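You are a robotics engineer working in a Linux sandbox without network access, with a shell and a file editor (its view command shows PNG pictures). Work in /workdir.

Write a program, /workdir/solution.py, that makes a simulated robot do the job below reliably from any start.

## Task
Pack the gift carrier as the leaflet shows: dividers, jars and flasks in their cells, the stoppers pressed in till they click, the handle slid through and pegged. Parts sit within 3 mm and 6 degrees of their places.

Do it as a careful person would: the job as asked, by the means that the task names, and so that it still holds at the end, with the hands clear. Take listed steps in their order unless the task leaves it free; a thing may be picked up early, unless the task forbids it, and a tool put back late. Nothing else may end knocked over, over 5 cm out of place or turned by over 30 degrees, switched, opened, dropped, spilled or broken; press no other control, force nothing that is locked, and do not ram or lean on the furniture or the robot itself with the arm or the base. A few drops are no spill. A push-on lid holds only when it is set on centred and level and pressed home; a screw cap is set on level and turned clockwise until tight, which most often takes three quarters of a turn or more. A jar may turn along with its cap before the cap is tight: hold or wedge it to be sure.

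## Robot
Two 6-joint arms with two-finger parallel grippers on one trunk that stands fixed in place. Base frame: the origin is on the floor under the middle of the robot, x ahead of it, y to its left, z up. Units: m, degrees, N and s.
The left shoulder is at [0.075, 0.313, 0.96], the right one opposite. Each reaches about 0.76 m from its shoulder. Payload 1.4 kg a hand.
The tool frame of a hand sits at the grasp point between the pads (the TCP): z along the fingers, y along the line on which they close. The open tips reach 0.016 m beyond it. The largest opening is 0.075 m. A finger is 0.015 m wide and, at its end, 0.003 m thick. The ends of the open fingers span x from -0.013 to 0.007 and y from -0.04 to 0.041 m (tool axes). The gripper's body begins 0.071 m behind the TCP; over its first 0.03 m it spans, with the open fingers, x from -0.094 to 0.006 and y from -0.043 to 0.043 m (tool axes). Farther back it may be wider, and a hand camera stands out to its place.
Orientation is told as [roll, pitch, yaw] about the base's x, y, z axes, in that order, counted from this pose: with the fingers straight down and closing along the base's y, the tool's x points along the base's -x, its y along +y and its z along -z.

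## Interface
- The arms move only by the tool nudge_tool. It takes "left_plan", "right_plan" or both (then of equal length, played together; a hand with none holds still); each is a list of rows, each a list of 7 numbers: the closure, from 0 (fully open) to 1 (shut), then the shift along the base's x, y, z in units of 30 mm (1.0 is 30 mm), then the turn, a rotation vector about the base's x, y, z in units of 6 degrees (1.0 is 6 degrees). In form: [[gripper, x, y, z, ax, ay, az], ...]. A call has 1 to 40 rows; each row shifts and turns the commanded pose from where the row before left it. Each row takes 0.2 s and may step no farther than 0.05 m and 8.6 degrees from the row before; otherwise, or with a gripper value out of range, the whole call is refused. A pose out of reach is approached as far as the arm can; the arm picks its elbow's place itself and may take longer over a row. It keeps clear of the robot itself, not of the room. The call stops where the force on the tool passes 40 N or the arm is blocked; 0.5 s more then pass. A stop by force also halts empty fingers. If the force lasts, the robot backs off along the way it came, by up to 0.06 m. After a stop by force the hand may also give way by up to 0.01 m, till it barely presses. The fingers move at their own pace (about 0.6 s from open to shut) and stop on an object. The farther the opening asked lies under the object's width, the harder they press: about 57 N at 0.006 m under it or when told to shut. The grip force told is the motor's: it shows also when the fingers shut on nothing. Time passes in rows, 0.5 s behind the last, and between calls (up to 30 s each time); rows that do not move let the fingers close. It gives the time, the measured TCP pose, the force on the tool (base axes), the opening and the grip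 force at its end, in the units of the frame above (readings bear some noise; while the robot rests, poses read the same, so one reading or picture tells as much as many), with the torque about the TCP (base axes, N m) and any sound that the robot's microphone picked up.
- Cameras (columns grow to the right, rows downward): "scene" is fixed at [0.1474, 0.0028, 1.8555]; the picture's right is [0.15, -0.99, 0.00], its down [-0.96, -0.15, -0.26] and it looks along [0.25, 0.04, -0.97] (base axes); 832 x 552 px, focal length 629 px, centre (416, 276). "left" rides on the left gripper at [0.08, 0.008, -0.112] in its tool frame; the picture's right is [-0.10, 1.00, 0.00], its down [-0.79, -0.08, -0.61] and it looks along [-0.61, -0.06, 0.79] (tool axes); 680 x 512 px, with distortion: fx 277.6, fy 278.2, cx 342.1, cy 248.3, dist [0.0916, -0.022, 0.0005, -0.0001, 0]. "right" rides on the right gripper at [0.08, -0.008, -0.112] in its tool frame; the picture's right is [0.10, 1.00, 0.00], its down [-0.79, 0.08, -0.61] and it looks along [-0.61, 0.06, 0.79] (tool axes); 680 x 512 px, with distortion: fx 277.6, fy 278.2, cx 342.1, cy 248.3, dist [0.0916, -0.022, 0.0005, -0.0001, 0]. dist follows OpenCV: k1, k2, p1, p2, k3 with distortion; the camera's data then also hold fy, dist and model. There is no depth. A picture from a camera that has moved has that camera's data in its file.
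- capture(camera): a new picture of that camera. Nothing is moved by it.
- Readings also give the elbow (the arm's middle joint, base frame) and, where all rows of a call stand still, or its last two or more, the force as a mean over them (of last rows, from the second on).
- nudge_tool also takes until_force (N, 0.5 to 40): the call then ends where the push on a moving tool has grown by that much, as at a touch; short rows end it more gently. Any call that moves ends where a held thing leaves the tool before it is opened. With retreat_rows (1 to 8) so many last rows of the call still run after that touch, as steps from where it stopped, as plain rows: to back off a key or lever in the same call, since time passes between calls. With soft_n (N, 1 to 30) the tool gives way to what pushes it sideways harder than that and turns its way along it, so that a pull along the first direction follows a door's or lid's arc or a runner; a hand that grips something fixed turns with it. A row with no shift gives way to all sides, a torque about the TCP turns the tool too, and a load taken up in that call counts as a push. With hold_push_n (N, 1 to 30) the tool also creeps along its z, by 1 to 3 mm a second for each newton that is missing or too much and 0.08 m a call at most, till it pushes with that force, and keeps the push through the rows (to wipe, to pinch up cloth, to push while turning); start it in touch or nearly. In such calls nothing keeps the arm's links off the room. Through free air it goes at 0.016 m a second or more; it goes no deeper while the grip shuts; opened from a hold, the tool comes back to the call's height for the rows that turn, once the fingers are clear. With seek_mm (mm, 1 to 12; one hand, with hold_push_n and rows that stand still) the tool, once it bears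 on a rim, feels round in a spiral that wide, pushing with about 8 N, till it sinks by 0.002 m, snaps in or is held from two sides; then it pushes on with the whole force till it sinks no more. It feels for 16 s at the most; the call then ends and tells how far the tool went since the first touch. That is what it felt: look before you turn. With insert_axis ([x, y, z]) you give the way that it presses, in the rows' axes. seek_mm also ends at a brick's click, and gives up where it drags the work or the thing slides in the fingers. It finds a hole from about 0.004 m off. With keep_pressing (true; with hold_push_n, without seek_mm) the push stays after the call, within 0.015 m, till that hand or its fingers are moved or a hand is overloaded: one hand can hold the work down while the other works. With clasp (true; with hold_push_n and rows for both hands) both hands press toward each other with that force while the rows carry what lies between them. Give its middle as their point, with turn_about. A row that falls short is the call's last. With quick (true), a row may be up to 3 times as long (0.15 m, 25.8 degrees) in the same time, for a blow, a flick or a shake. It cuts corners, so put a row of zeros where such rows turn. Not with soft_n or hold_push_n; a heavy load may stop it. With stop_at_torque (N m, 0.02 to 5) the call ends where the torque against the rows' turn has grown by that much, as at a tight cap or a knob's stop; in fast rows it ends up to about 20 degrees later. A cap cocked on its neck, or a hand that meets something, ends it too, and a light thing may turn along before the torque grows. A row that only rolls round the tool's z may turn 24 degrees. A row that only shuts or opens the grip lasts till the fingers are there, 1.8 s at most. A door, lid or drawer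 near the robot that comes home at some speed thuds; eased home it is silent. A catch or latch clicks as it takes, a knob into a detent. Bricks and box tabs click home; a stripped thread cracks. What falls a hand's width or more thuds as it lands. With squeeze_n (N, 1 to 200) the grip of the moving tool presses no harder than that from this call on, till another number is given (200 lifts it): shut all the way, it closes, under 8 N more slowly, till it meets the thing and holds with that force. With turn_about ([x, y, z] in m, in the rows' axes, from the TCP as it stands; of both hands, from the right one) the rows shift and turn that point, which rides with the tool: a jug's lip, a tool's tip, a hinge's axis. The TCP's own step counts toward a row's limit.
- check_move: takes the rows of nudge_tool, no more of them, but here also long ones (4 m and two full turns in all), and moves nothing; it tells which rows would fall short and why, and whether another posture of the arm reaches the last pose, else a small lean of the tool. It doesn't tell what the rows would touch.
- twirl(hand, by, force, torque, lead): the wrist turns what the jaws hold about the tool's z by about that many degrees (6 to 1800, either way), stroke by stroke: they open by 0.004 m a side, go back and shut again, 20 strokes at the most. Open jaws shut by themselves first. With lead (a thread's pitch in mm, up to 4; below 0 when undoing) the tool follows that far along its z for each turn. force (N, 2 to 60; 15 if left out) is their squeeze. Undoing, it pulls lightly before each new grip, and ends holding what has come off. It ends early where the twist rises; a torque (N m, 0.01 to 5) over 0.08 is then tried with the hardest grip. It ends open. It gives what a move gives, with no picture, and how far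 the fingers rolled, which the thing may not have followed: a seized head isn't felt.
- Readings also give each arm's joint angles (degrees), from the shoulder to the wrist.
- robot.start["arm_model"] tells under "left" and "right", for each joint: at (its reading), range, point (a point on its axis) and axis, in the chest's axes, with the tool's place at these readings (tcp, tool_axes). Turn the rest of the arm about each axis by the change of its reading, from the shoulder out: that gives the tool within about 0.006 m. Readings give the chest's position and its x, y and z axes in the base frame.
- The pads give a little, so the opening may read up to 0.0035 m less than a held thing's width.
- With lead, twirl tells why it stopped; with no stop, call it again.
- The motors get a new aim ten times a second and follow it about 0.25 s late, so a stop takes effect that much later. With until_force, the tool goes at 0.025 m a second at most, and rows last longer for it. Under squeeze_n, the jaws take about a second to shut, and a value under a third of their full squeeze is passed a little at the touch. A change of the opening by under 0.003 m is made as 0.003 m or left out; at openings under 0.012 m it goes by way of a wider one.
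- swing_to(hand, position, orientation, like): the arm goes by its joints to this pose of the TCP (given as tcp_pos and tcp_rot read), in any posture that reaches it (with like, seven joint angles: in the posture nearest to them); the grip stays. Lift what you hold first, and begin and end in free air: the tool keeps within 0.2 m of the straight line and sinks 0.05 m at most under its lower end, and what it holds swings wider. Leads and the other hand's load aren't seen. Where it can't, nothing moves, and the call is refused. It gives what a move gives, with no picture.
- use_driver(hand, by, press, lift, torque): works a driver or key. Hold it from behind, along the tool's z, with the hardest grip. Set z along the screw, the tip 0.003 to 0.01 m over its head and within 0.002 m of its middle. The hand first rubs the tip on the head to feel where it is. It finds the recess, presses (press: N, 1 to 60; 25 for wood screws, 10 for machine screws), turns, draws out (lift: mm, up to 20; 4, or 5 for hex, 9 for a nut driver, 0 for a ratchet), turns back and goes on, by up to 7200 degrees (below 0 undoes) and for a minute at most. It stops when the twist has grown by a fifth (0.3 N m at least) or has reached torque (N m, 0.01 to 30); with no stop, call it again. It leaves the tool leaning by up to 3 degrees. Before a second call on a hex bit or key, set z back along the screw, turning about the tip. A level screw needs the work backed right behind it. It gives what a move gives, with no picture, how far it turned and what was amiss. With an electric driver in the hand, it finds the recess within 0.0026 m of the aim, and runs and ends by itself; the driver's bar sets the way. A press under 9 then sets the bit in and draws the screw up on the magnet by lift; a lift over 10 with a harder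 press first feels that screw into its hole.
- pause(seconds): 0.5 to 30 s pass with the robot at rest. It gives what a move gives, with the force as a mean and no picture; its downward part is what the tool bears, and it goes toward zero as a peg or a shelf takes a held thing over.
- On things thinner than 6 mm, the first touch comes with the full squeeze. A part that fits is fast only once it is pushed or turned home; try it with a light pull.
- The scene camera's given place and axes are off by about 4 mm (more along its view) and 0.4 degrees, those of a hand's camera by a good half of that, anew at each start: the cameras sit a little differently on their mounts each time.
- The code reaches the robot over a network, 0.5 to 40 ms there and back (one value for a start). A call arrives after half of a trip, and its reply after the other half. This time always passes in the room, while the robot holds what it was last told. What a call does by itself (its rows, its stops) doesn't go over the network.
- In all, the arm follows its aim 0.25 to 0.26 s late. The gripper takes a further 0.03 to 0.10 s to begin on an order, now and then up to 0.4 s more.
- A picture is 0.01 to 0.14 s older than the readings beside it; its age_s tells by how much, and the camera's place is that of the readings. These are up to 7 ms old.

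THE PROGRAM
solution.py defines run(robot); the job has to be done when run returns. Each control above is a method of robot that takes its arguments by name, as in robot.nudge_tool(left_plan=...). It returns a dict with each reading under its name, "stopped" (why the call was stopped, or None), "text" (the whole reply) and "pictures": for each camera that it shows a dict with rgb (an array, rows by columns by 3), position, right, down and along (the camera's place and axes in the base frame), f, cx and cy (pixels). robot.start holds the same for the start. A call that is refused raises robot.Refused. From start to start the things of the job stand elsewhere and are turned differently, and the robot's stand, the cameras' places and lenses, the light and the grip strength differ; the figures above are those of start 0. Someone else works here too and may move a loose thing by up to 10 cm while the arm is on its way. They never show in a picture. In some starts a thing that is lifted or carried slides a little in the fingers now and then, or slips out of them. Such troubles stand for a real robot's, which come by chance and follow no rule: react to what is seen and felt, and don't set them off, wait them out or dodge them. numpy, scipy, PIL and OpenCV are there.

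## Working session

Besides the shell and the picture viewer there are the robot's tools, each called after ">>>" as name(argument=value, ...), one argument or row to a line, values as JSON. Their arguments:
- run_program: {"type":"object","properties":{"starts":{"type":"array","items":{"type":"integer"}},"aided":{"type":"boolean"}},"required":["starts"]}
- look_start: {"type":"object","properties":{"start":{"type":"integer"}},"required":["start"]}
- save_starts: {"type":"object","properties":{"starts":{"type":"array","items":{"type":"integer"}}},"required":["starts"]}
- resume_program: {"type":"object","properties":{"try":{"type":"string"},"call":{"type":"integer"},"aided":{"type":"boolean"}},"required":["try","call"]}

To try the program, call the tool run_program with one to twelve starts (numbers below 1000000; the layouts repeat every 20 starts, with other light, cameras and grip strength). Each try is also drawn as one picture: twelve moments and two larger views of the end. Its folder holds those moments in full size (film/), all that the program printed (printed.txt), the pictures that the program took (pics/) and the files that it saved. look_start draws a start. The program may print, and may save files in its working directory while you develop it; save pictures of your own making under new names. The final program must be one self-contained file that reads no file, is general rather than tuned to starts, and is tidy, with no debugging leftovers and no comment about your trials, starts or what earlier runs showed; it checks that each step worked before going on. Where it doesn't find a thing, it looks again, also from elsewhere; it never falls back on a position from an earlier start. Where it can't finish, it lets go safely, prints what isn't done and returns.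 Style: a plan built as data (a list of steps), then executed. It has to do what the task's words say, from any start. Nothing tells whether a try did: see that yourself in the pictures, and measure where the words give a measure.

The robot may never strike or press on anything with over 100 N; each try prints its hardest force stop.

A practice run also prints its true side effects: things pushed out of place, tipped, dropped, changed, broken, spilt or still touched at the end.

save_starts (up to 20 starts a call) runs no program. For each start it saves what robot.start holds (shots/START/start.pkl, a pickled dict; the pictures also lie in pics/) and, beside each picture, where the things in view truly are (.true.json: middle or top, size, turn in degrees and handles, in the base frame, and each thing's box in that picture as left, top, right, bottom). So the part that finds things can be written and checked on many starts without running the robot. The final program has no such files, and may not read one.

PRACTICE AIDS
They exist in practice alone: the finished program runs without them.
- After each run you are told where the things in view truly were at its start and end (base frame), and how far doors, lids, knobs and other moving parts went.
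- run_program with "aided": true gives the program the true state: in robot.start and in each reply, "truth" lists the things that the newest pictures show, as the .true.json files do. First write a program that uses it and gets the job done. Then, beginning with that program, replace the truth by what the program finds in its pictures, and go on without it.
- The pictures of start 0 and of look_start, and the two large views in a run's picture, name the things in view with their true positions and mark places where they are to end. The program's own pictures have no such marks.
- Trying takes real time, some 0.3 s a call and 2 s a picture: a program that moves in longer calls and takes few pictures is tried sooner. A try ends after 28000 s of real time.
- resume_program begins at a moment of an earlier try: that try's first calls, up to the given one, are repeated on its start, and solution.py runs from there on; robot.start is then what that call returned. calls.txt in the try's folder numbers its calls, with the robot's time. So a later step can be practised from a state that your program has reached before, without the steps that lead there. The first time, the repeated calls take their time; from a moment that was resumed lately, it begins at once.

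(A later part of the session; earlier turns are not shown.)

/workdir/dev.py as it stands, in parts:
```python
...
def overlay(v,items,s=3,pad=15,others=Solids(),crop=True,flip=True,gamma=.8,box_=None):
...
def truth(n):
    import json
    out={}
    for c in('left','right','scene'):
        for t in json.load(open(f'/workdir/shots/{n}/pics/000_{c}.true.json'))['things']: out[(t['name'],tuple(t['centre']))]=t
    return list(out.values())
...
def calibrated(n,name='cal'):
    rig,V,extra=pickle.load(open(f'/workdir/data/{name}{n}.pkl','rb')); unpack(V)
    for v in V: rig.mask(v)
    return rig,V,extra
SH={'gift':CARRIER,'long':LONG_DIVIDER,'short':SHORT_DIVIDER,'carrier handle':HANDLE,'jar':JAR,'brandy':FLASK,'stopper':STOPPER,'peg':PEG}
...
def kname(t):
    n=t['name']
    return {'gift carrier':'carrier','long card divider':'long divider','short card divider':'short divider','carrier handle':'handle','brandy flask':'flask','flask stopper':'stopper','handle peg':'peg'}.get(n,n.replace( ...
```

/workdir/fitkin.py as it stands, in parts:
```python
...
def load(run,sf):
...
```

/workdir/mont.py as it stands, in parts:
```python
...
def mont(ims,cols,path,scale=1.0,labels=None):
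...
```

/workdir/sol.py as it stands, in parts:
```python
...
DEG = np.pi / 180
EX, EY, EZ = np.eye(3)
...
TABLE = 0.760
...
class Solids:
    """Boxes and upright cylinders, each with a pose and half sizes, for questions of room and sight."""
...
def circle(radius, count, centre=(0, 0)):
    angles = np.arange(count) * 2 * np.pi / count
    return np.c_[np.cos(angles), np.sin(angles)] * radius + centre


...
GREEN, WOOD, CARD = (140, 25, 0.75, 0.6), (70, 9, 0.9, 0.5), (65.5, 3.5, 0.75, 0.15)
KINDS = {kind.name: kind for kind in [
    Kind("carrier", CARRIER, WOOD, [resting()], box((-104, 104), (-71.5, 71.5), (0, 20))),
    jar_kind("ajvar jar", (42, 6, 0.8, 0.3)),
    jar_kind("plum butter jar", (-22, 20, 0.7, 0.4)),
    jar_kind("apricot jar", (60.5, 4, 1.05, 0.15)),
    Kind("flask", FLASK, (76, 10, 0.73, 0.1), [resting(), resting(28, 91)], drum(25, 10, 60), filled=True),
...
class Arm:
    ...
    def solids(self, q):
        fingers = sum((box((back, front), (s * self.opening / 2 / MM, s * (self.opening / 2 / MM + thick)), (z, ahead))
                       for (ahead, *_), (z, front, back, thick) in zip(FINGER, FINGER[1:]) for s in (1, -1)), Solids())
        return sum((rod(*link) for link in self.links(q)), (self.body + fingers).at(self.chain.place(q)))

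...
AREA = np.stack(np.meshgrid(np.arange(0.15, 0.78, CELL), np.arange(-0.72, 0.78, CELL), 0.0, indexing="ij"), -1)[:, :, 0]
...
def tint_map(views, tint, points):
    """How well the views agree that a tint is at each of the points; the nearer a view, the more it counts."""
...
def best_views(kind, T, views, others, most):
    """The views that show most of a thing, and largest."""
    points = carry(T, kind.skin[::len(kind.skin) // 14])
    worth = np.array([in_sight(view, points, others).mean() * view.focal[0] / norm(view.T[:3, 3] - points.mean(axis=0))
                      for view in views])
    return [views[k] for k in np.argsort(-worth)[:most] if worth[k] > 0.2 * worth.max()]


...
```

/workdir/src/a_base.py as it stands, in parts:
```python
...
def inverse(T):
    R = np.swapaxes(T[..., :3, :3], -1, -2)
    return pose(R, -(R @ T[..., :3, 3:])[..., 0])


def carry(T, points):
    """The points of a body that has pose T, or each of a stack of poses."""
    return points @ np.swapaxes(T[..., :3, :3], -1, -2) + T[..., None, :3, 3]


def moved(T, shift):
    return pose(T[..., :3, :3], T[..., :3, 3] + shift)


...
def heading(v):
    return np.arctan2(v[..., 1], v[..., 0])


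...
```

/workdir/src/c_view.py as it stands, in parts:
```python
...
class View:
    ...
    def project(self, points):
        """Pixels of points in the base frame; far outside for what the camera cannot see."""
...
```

View /workdir/start0/pics/000_scene.png

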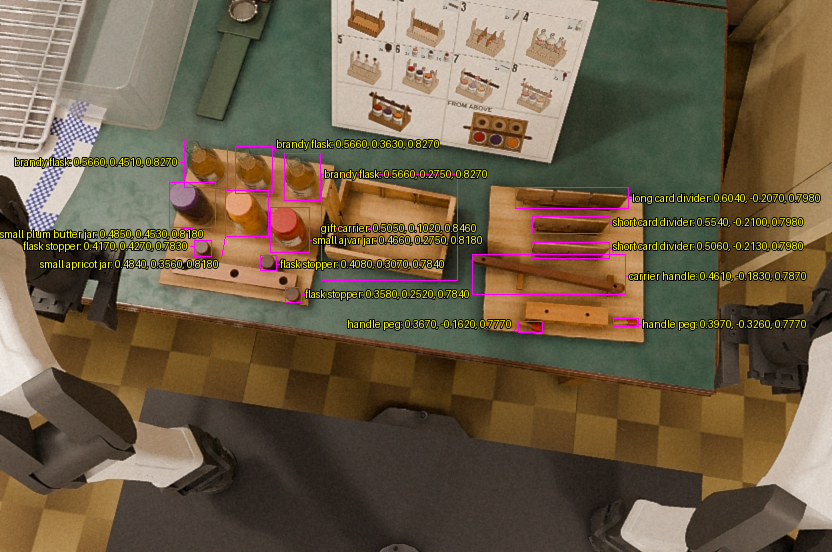

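```bash
cd /workdir && cat mont.py; python -c "
from dev import *
for n in (0,18):
  for t in truth(n): print(n,{k:v for k,v in t.items() if k not in ('box',)})
" | cut -c1-330
```

```text
import cv2, numpy as np
def mont(ims,cols,path,scale=1.0,labels=None):
    ims=[cv2.resize(i,None,fx=scale,fy=scale,interpolation=cv2.INTER_AREA if scale<1 else cv2.INTER_CUBIC) if scale!=1 else i.copy() for i in ims]
    h=max(i.shape[0] for i in ims); w=max(i.shape[1] for i in ims)
    rows=(len(ims)+cols-1)//cols
    out=np.zeros((rows*h,cols*w,3),np.uint8)
    for k,i in enumerate(ims):
        i=np.ascontiguousarray(i)
        cv2.putText(i,str(labels[k] if labels else k),(3,15),0,0.5,(255,255,0),1)
        out[k//cols*h:k//cols*h+i.shape[0],k%cols*w:k%cols*w+i.shape[1]]=i
    cv2.imwrite(path,out[...,::-1])
0 {'name': 'gift carrier', 'centre': [0.505, 0.102, 0.846], 'size': [0.208, 0.143, 0.172], 'yaw': -93.0, 'tilt': 0, 'foot_top_z': [0.76, 0.932]}
0 {'name': 'long card divider', 'centre': [0.604, -0.207, 0.798], 'size': [0.191, 0.003, 0.056], 'yaw': -86.0, 'tilt': 0, 'foot_top_z': [0.77, 0.826]}
0 {'name': 'carrier handle', 'centre': [0.461, -0.183, 0.787], 'size': [0.268, 0.014, 0.018], 'yaw': -93.0, 'tilt': 0, 'foot_top_z': [0.778, 0.796]}
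0 {'name': 'small ajvar jar', 'centre': [0.466, 0.275, 0.818], 'size': [0.056, 0.056, 0.096], 'yaw': -90.0, 'tilt': 0, 'foot_top_z': [0.77, 0.866]}
0 {'name': 'brandy flask', 'centre': [0.566, 0.451, 0.827], 'size': [0.056, 0.056, 0.115], 'yaw': -90.0, 'tilt': 0, 'foot_top_z': [0.77, 0.885]}
0 {'name': 'small plum butter jar', 'centre': [0.485, 0.453, 0.818], 'size': [0.056, 0.056, 0.096], 'yaw': 119.0, 'tilt': 0, 'foot_top_z': [0.77, 0.866]}
0 {'name': 'brandy flask', 'centre': [0.566, 0.363, 0.827], 'size': [0.056, 0.056, 0.115], 'yaw': -90.0, 'tilt': 0, 'foot_top_z': [0.77, 0.885]}
0 {'name': 'small apricot jar', 'centre': [0.484, 0.356, 0.818], 'size': [0.056, 0.056, 0.096], 'yaw': -145.0, 'tilt': 0, 'foot_top_z': [0.77, 0.866]}
0 {'name': 'brandy flask', 'centre': [0.566, 0.275, 0.827], 'size': [0.056, 0.056, 0.115], 'yaw': -90.0, 'tilt': 0, 'foot_top_z': [0.77, 0.885]}
0 {'name': 'short card divider', 'centre': [0.554, -0.21, 0.798], 'size': [0.126, 0.003, 0.056], 'yaw': -86.0, 'tilt': 0, 'foot_top_z': [0.77, 0.826]}
0 {'name': 'handle peg', 'centre': [0.367, -0.162, 0.777], 'size': [0.014, 0.014, 0.04], 'yaw': -9.0, 'tilt': 90, 'foot_top_z': [0.77, 0.784]}
0 {'name': 'short card divider', 'centre': [0.506, -0.213, 0.798], 'size': [0.126, 0.003, 0.056], 'yaw': -86.0, 'tilt': 0, 'foot_top_z': [0.77, 0.826]}
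0 {'name': 'handle peg', 'centre': [0.397, -0.326, 0.777], 'size': [0.014, 0.014, 0.04], 'yaw': 11.0, 'tilt': 90, 'foot_top_z': [0.77, 0.784]}
0 {'name': 'flask stopper', 'centre': [0.417, 0.427, 0.783], 'size': [0.025, 0.025, 0.027], 'yaw': 91.0, 'tilt': 0, 'foot_top_z': [0.77, 0.797]}
0 {'name': 'flask stopper', 'centre': [0.408, 0.307, 0.784], 'size': [0.025, 0.025, 0.027], 'yaw': 47.0, 'tilt': 1, 'foot_top_z': [0.77, 0.797]}
0 {'name': 'flask stopper', 'centre': [0.358, 0.252, 0.784], 'size': [0.025, 0.025, 0.027], 'yaw': 91.0, 'tilt': 4, 'foot_top_z': [0.77, 0.798]}
18 {'name': 'gift carrier', 'centre': [0.434, 0.046, 0.846], 'size': [0.208, 0.143, 0.172], 'yaw': -88.0, 'tilt': 0, 'foot_top_z': [0.76, 0.932]}
18 {'name': 'long card divider', 'centre': [0.543, -0.221, 0.798], 'size': [0.191, 0.003, 0.056], 'yaw': -91.0, 'tilt': 0, 'foot_top_z': [0.77, 0.826]}
18 {'name': 'carrier handle', 'centre': [0.393, -0.217, 0.787], 'size': [0.268, 0.014, 0.018], 'yaw': -91.0, 'tilt': 0, 'foot_top_z': [0.778, 0.796]}
18 {'name': 'small ajvar jar', 'centre': [0.442, 0.289, 0.818], 'size': [0.056, 0.056, 0.096], 'yaw': -73.0, 'tilt': 0, 'foot_top_z': [0.77, 0.866]}
18 {'name': 'brandy flask', 'centre': [0.525, 0.49, 0.827], 'size': [0.056, 0.056, 0.115], 'yaw': -96.0, 'tilt': 0, 'foot_top_z': [0.77, 0.885]}
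18 {'name': 'small plum butter jar', 'centre': [0.405, 0.483, 0.818], 'size': [0.056, 0.056, 0.096], 'yaw': 160.0, 'tilt': 0, 'foot_top_z': [0.77, 0.866]}
18 {'name': 'brandy flask', 'centre': [0.524, 0.364, 0.827], 'size': [0.056, 0.056, 0.115], 'yaw': -93.0, 'tilt': 0, 'foot_top_z': [0.77, 0.885]}
18 {'name': 'small apricot jar', 'centre': [0.424, 0.369, 0.818], 'size': [0.056, 0.056, 0.096], 'yaw': -93.0, 'tilt': 0, 'foot_top_z': [0.77, 0.866]}
18 {'name': 'brandy flask', 'centre': [0.52, 0.276, 0.827], 'size': [0.056, 0.056, 0.115], 'yaw': -93.0, 'tilt': 0, 'foot_top_z': [0.77, 0.885]}
18 {'name': 'short card divider', 'centre': [0.493, -0.22, 0.798], 'size': [0.126, 0.003, 0.056], 'yaw': -91.0, 'tilt': 0, 'foot_top_z': [0.77, 0.826]}
18 {'name': 'handle peg', 'centre': [0.312, -0.283, 0.792], 'size': [0.014, 0.014, 0.04], 'yaw': -154.0, 'tilt': 4, 'foot_top_z': [0.771, 0.812]}
18 {'name': 'short card divider', 'centre': [0.445, -0.219, 0.798], 'size': [0.126, 0.003, 0.056], 'yaw': -91.0, 'tilt': 0, 'foot_top_z': [0.77, 0.826]}
18 {'name': 'handle peg', 'centre': [0.452, -0.334, 0.777], 'size': [0.014, 0.014, 0.04], 'yaw': -51.0, 'tilt': 90, 'foot_top_z': [0.77, 0.784]}
18 {'name': 'flask stopper', 'centre': [0.341, 0.248, 0.783], 'size': [0.025, 0.025, 0.027], 'yaw': -176.0, 'tilt': 0, 'foot_top_z': [0.77, 0.797]}
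18 {'name': 'flask stopper', 'centre': [0.339, 0.373, 0.784], 'size': [0.025, 0.025, 0.027], 'yaw': -93.0, 'tilt': 0, 'foot_top_z': [0.771, 0.798]}
18 {'name': 'flask stopper', 'centre': [0.337, 0.507, 0.783], 'size': [0.025, 0.025, 0.027], 'yaw': 43.0, 'tilt': 0, 'foot_top_z': [0.77, 0.797]}
```

```bash
cd /workdir && cat > t22.py <<'EOF'
from dev import *
import sys
ims=[];lab=[]
for n,name in ((11,'peg'),(12,'peg'),(18,'peg'),(13,'stopper'),(18,'stopper'),(3,'flask')):
    rig,V,X=calibrated(n,'lev'); B=X['boards']
    for k,t,T,s in X['ref']:
        if kname(t)!=name or (name=='flask' and t['tilt']<5): continue
        b=B[name=='peg']; print(n,name,t['tilt'],'%.2f'%s,carry(inverse(b),T[None,:3,3])[0]*1000,T[:3,2])
        W=best_views(KINDS[name],T,V,Solids(),1)
        ims.append(overlay(W[0],[(KINDS[name].shape,T)],pad=25,box_=240)); lab.append('%d %s %.2f'%(n,name,s))
mont(ims,5,'v/m.png',labels=lab)
EOF
OMP_NUM_THREADS=1 python t22.py
```

```text
11 peg 90 0.74 [ 79.65 -98.18   7.73] [-0.83 -0.56 -0.01]
11 peg 90 0.70 [108.56 -70.95   9.75] [-0.21 -0.97 -0.09]
12 peg 90 0.66 [111.92 -80.06   7.8 ] [-0.16 -0.99 -0.01]
12 peg 90 0.63 [ 106.99 -106.7     8.85] [-0.85 -0.53 -0.03]
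18 peg 4 0.69 [  66.42 -117.86    1.96] [-0.08 -0.01  1.  ]
18 peg 90 0.66 [102.44  37.51   8.85] [-0.79 -0.61 -0.03]
13 stopper 66 0.65 [-120.13 -147.36   -4.33] [-0.88  0.11  0.46]
13 stopper 0 0.74 [-132.67  -92.13    0.26] [0.01 0.02 1.  ]
13 stopper 4 0.74 [  37.36 -124.27    1.83] [-0.07  0.05  1.  ]
18 stopper 0 0.71 [125.1  -91.97   0.73] [-0.   -0.02  1.  ]
18 stopper 0 0.78 [   0.85 -100.71    2.65] [0.01 0.03 1.  ]
18 stopper 0 0.74 [-134.29 -109.7     1.6 ] [ 0.01 -0.01  1.  ]
3 flask 16 0.53 [-143.13  141.04   -3.13] [0.14 0.26 0.96]
```

View /workdir/v/m.png

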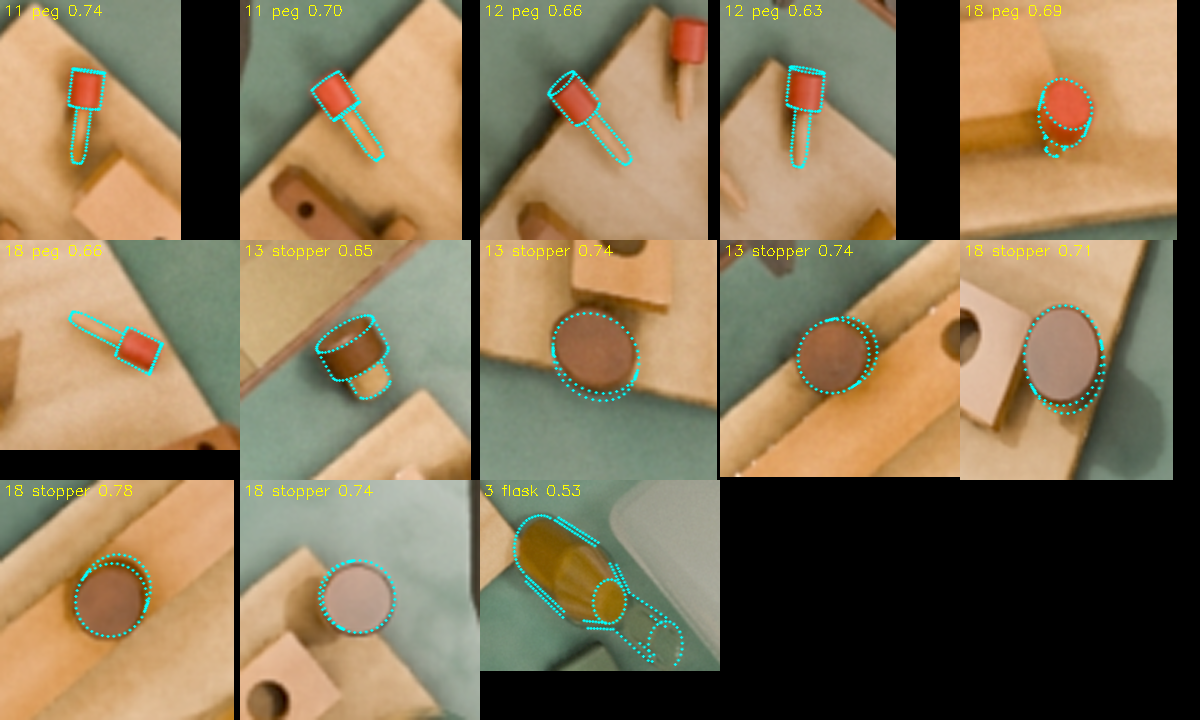

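```bash
cd /workdir && cat > t22.py <<'EOF'
from dev import *
ims=[]
for n in range(20):
    rig,V,X=pickle.load(open(f'data/lev{n}.pkl','rb')); B=X['boards']; C=[T for k,t,T,s in X['ref'] if k=='gift'][0]
    F=moved(B[1],(B[0][:3,3]-B[1][:3,3])/2); L=inverse(F)
    P=carry(L,X['pts']); up=P[(P[:,2]>.02)&(P[:,1]>.15)&(abs(P[:,0])<.3)&(P[:,1]<.5)]
    al=np.concatenate([carry(L@T,SH[k].solids.poses[:,:3,3]) for k,t,T,s in X['ref']])
    print(n,F[:2,3]*1000,'%.1f %.1f'%(heading(B[0][:3,0])/DEG,heading(B[1][:3,0])/DEG),(L@B[0])[:2,3]*1000,'car',(L@C)[:2,3]*1000,'%.0f'%(heading((L@C)[:3,0])/DEG),'ext',al.min(0)[:2]*1000,al.max(0)[:2]*1000,len(up))
    if n%4==0:
        im=np.zeros((500,700,3),np.uint8)
        for p in P:
            cv2.circle(im,(int(350+p[0]*500),int(380-p[1]*500)),1,(90,90,90) if p[2]<.015 else (255,int(min(255,p[2]*1200)),0),-1)
        cv2.rectangle(im,(350-220,380-68),(350+220,380+68),(0,255,255),1); ims.append(im[100:])
mont(ims,2,'v/m.png')
EOF
OMP_NUM_THREADS=1 python t22.py
```

```text
0 [490.27  75.05] -89.8 -85.9 [-288.77   12.18] car [-25.98  19.54] -7 ext [-378.88 -137.67] [405.47 103.39] 253
1 [480.6   30.15] -89.7 -84.9 [-290.2   20. ] car [-9.71  6.67] -15 ext [-429.01 -120.82] [355.92 112.19] 231
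2 [440.47  15.56] -90.5 -96.9 [-299.84  -40.03] car [-13.79 -35.13] 30 ext [-559.7  -199.46] [426.13 150.34] 226
3 [380.17  18.3 ] -90.2 -95.4 [-305.6  -29.1] car [ 10.04 -38.03] 23 ext [-487.51 -161.85] [415.85 139.47] 457
4 [441.41  39.4 ] -88.5 -91.1 [-299.18  -13.13] car [-17.46   9.21] -26 ext [-415.13 -148.47] [488.03 123.81] 255
5 [488.4  -69.77] -90.0 -96.4 [-285.55  -38.11] car [-15.7    0.76] -5 ext [-396.82 -168.11] [413.26 147.48] 217
6 [438.01  82.31] -90.1 -88.3 [-285.62    6.36] car [ 2.71 -8.97] 12 ext [-539.94 -114.61] [412.35 103.68] 332
7 [487.95 -68.7 ] -90.0 -86.2 [-289.46   18.75] car [-2.19 21.45] -24 ext [-533.68 -135.25] [420.02 136.42] 186
8 [482.23  31.8 ] -90.3 -95.4 [-291.04  -31.71] car [ -7.75 -24.2 ] -20 ext [-424.04 -169.52] [394.55 141.27] 334
9 [444.2   31.65] -90.4 -90.1 [-286.28   -1.72] car [-8.46  8.31] 0 ext [-536.06 -143.4 ] [418.81 112.05] 209
10 [389.22  26.68] -89.8 -84.2 [-281.36   26.77] car [ 6.14 42.2 ] -9 ext [-438.13 -138.3 ] [401.19 112.37] 335
11 [443.14 -64.34] -93.1 -91.8 [-289.32  -16.9 ] car [ 5.58 -8.81] -8 ext [-420.61 -147.91] [429.27 127.62] 313
12 [430.48  32.59] -85.9 -89.6 [-294.97   -2.36] car [20.55  1.94] -11 ext [-413.69 -137.63] [438.44 112.26] 249
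13 [433.43 129.43] -90.0 -85.3 [-290.79   20.41] car [ 5.34 -6.12] 0 ext [-430.91 -134.06] [410.86 114.13] 287
14 [481.04  -1.28] -91.0 -91.1 [-278.01   -7.18] car [ 2.01 34.2 ] 2 ext [-400.02 -132.91] [400.58 117.2 ] 193
15 [434.59  38.54] -90.0 -83.8 [-286.72   25.65] car [-17.2   39.05] -5 ext [-537.48 -141.9 ] [400.49 127.62] 236
16 [432.41  60.56] -90.1 -93.8 [-309.26  -21.67] car [27.71  4.15] -8 ext [-429.06 -160.79] [413.27 131.44] 249
17 [479.78 140.24] -89.7 -86.9 [-284.45   10.29] car [ -3.93 -16.64] -8 ext [-525.56 -138.27] [421.35 133.3 ] 285
18 [432.3   71.96] -93.1 -91.6 [-293.63   -3.74] car [28.82 -1.06] 3 ext [-430.77 -116.63] [416.36 114.41] 265
19 [479.57  -8.22] -86.7 -92.2 [-282.8   -15.43] car [ 7.39 41.01] 5 ext [-418.61 -134.6 ] [390.68 125.9 ] 211
```

View /workdir/v/m.png

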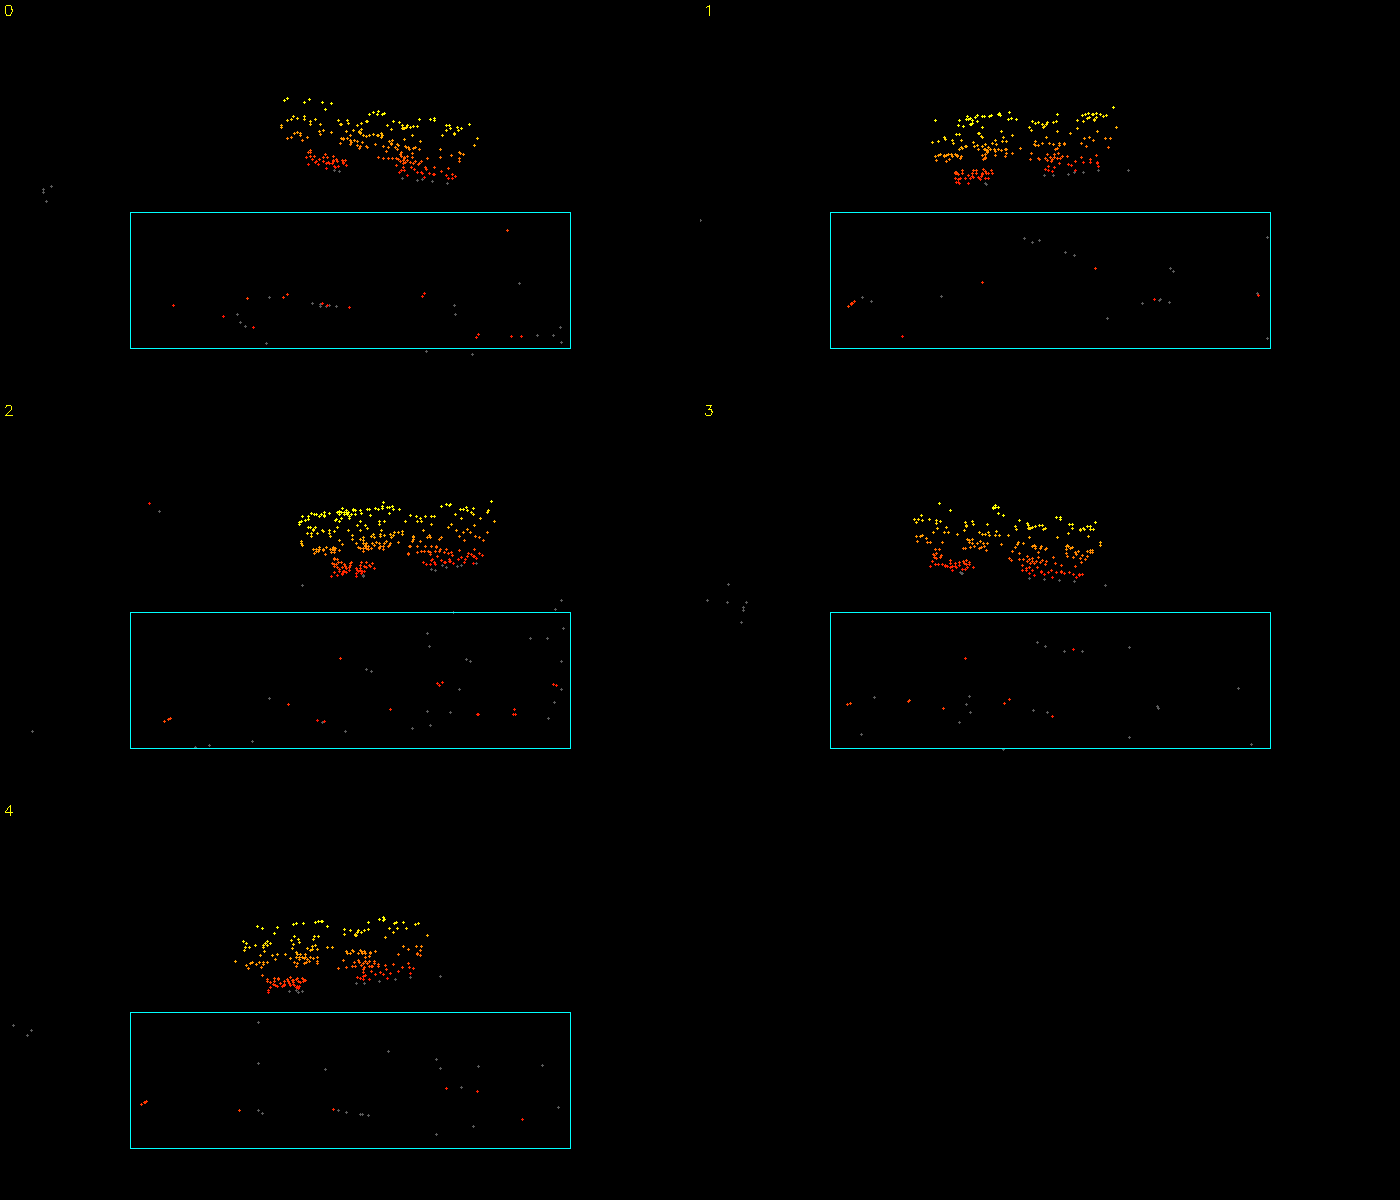

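```bash
cd /workdir && cat > t22.py <<'EOF'
from dev import *
ims=[]
for n in (2,3,6,15,17,19):
    rig,V,X=calibrated(n,'lev'); B=X['boards']
    g=tint_map(V,GREEN,AREA+TABLE*EZ)
    im=cv2.resize(np.uint8(g[::-1,::-1]*255),None,fx=1.3,fy=1.3); ims.append(np.dstack([im]*3))
    s=V[-1]; uv=s.project(AREA[::-1,::-1]+TABLE*EZ).astype(np.float32); ims.append(cv2.resize(cv2.remap(s.rgb,uv,None,1),None,fx=1.3,fy=1.3))
mont(ims,2,'v/m.png',scale=.9)
EOF
OMP_NUM_THREADS=1 python t22.py
```

```text
(no output)
```

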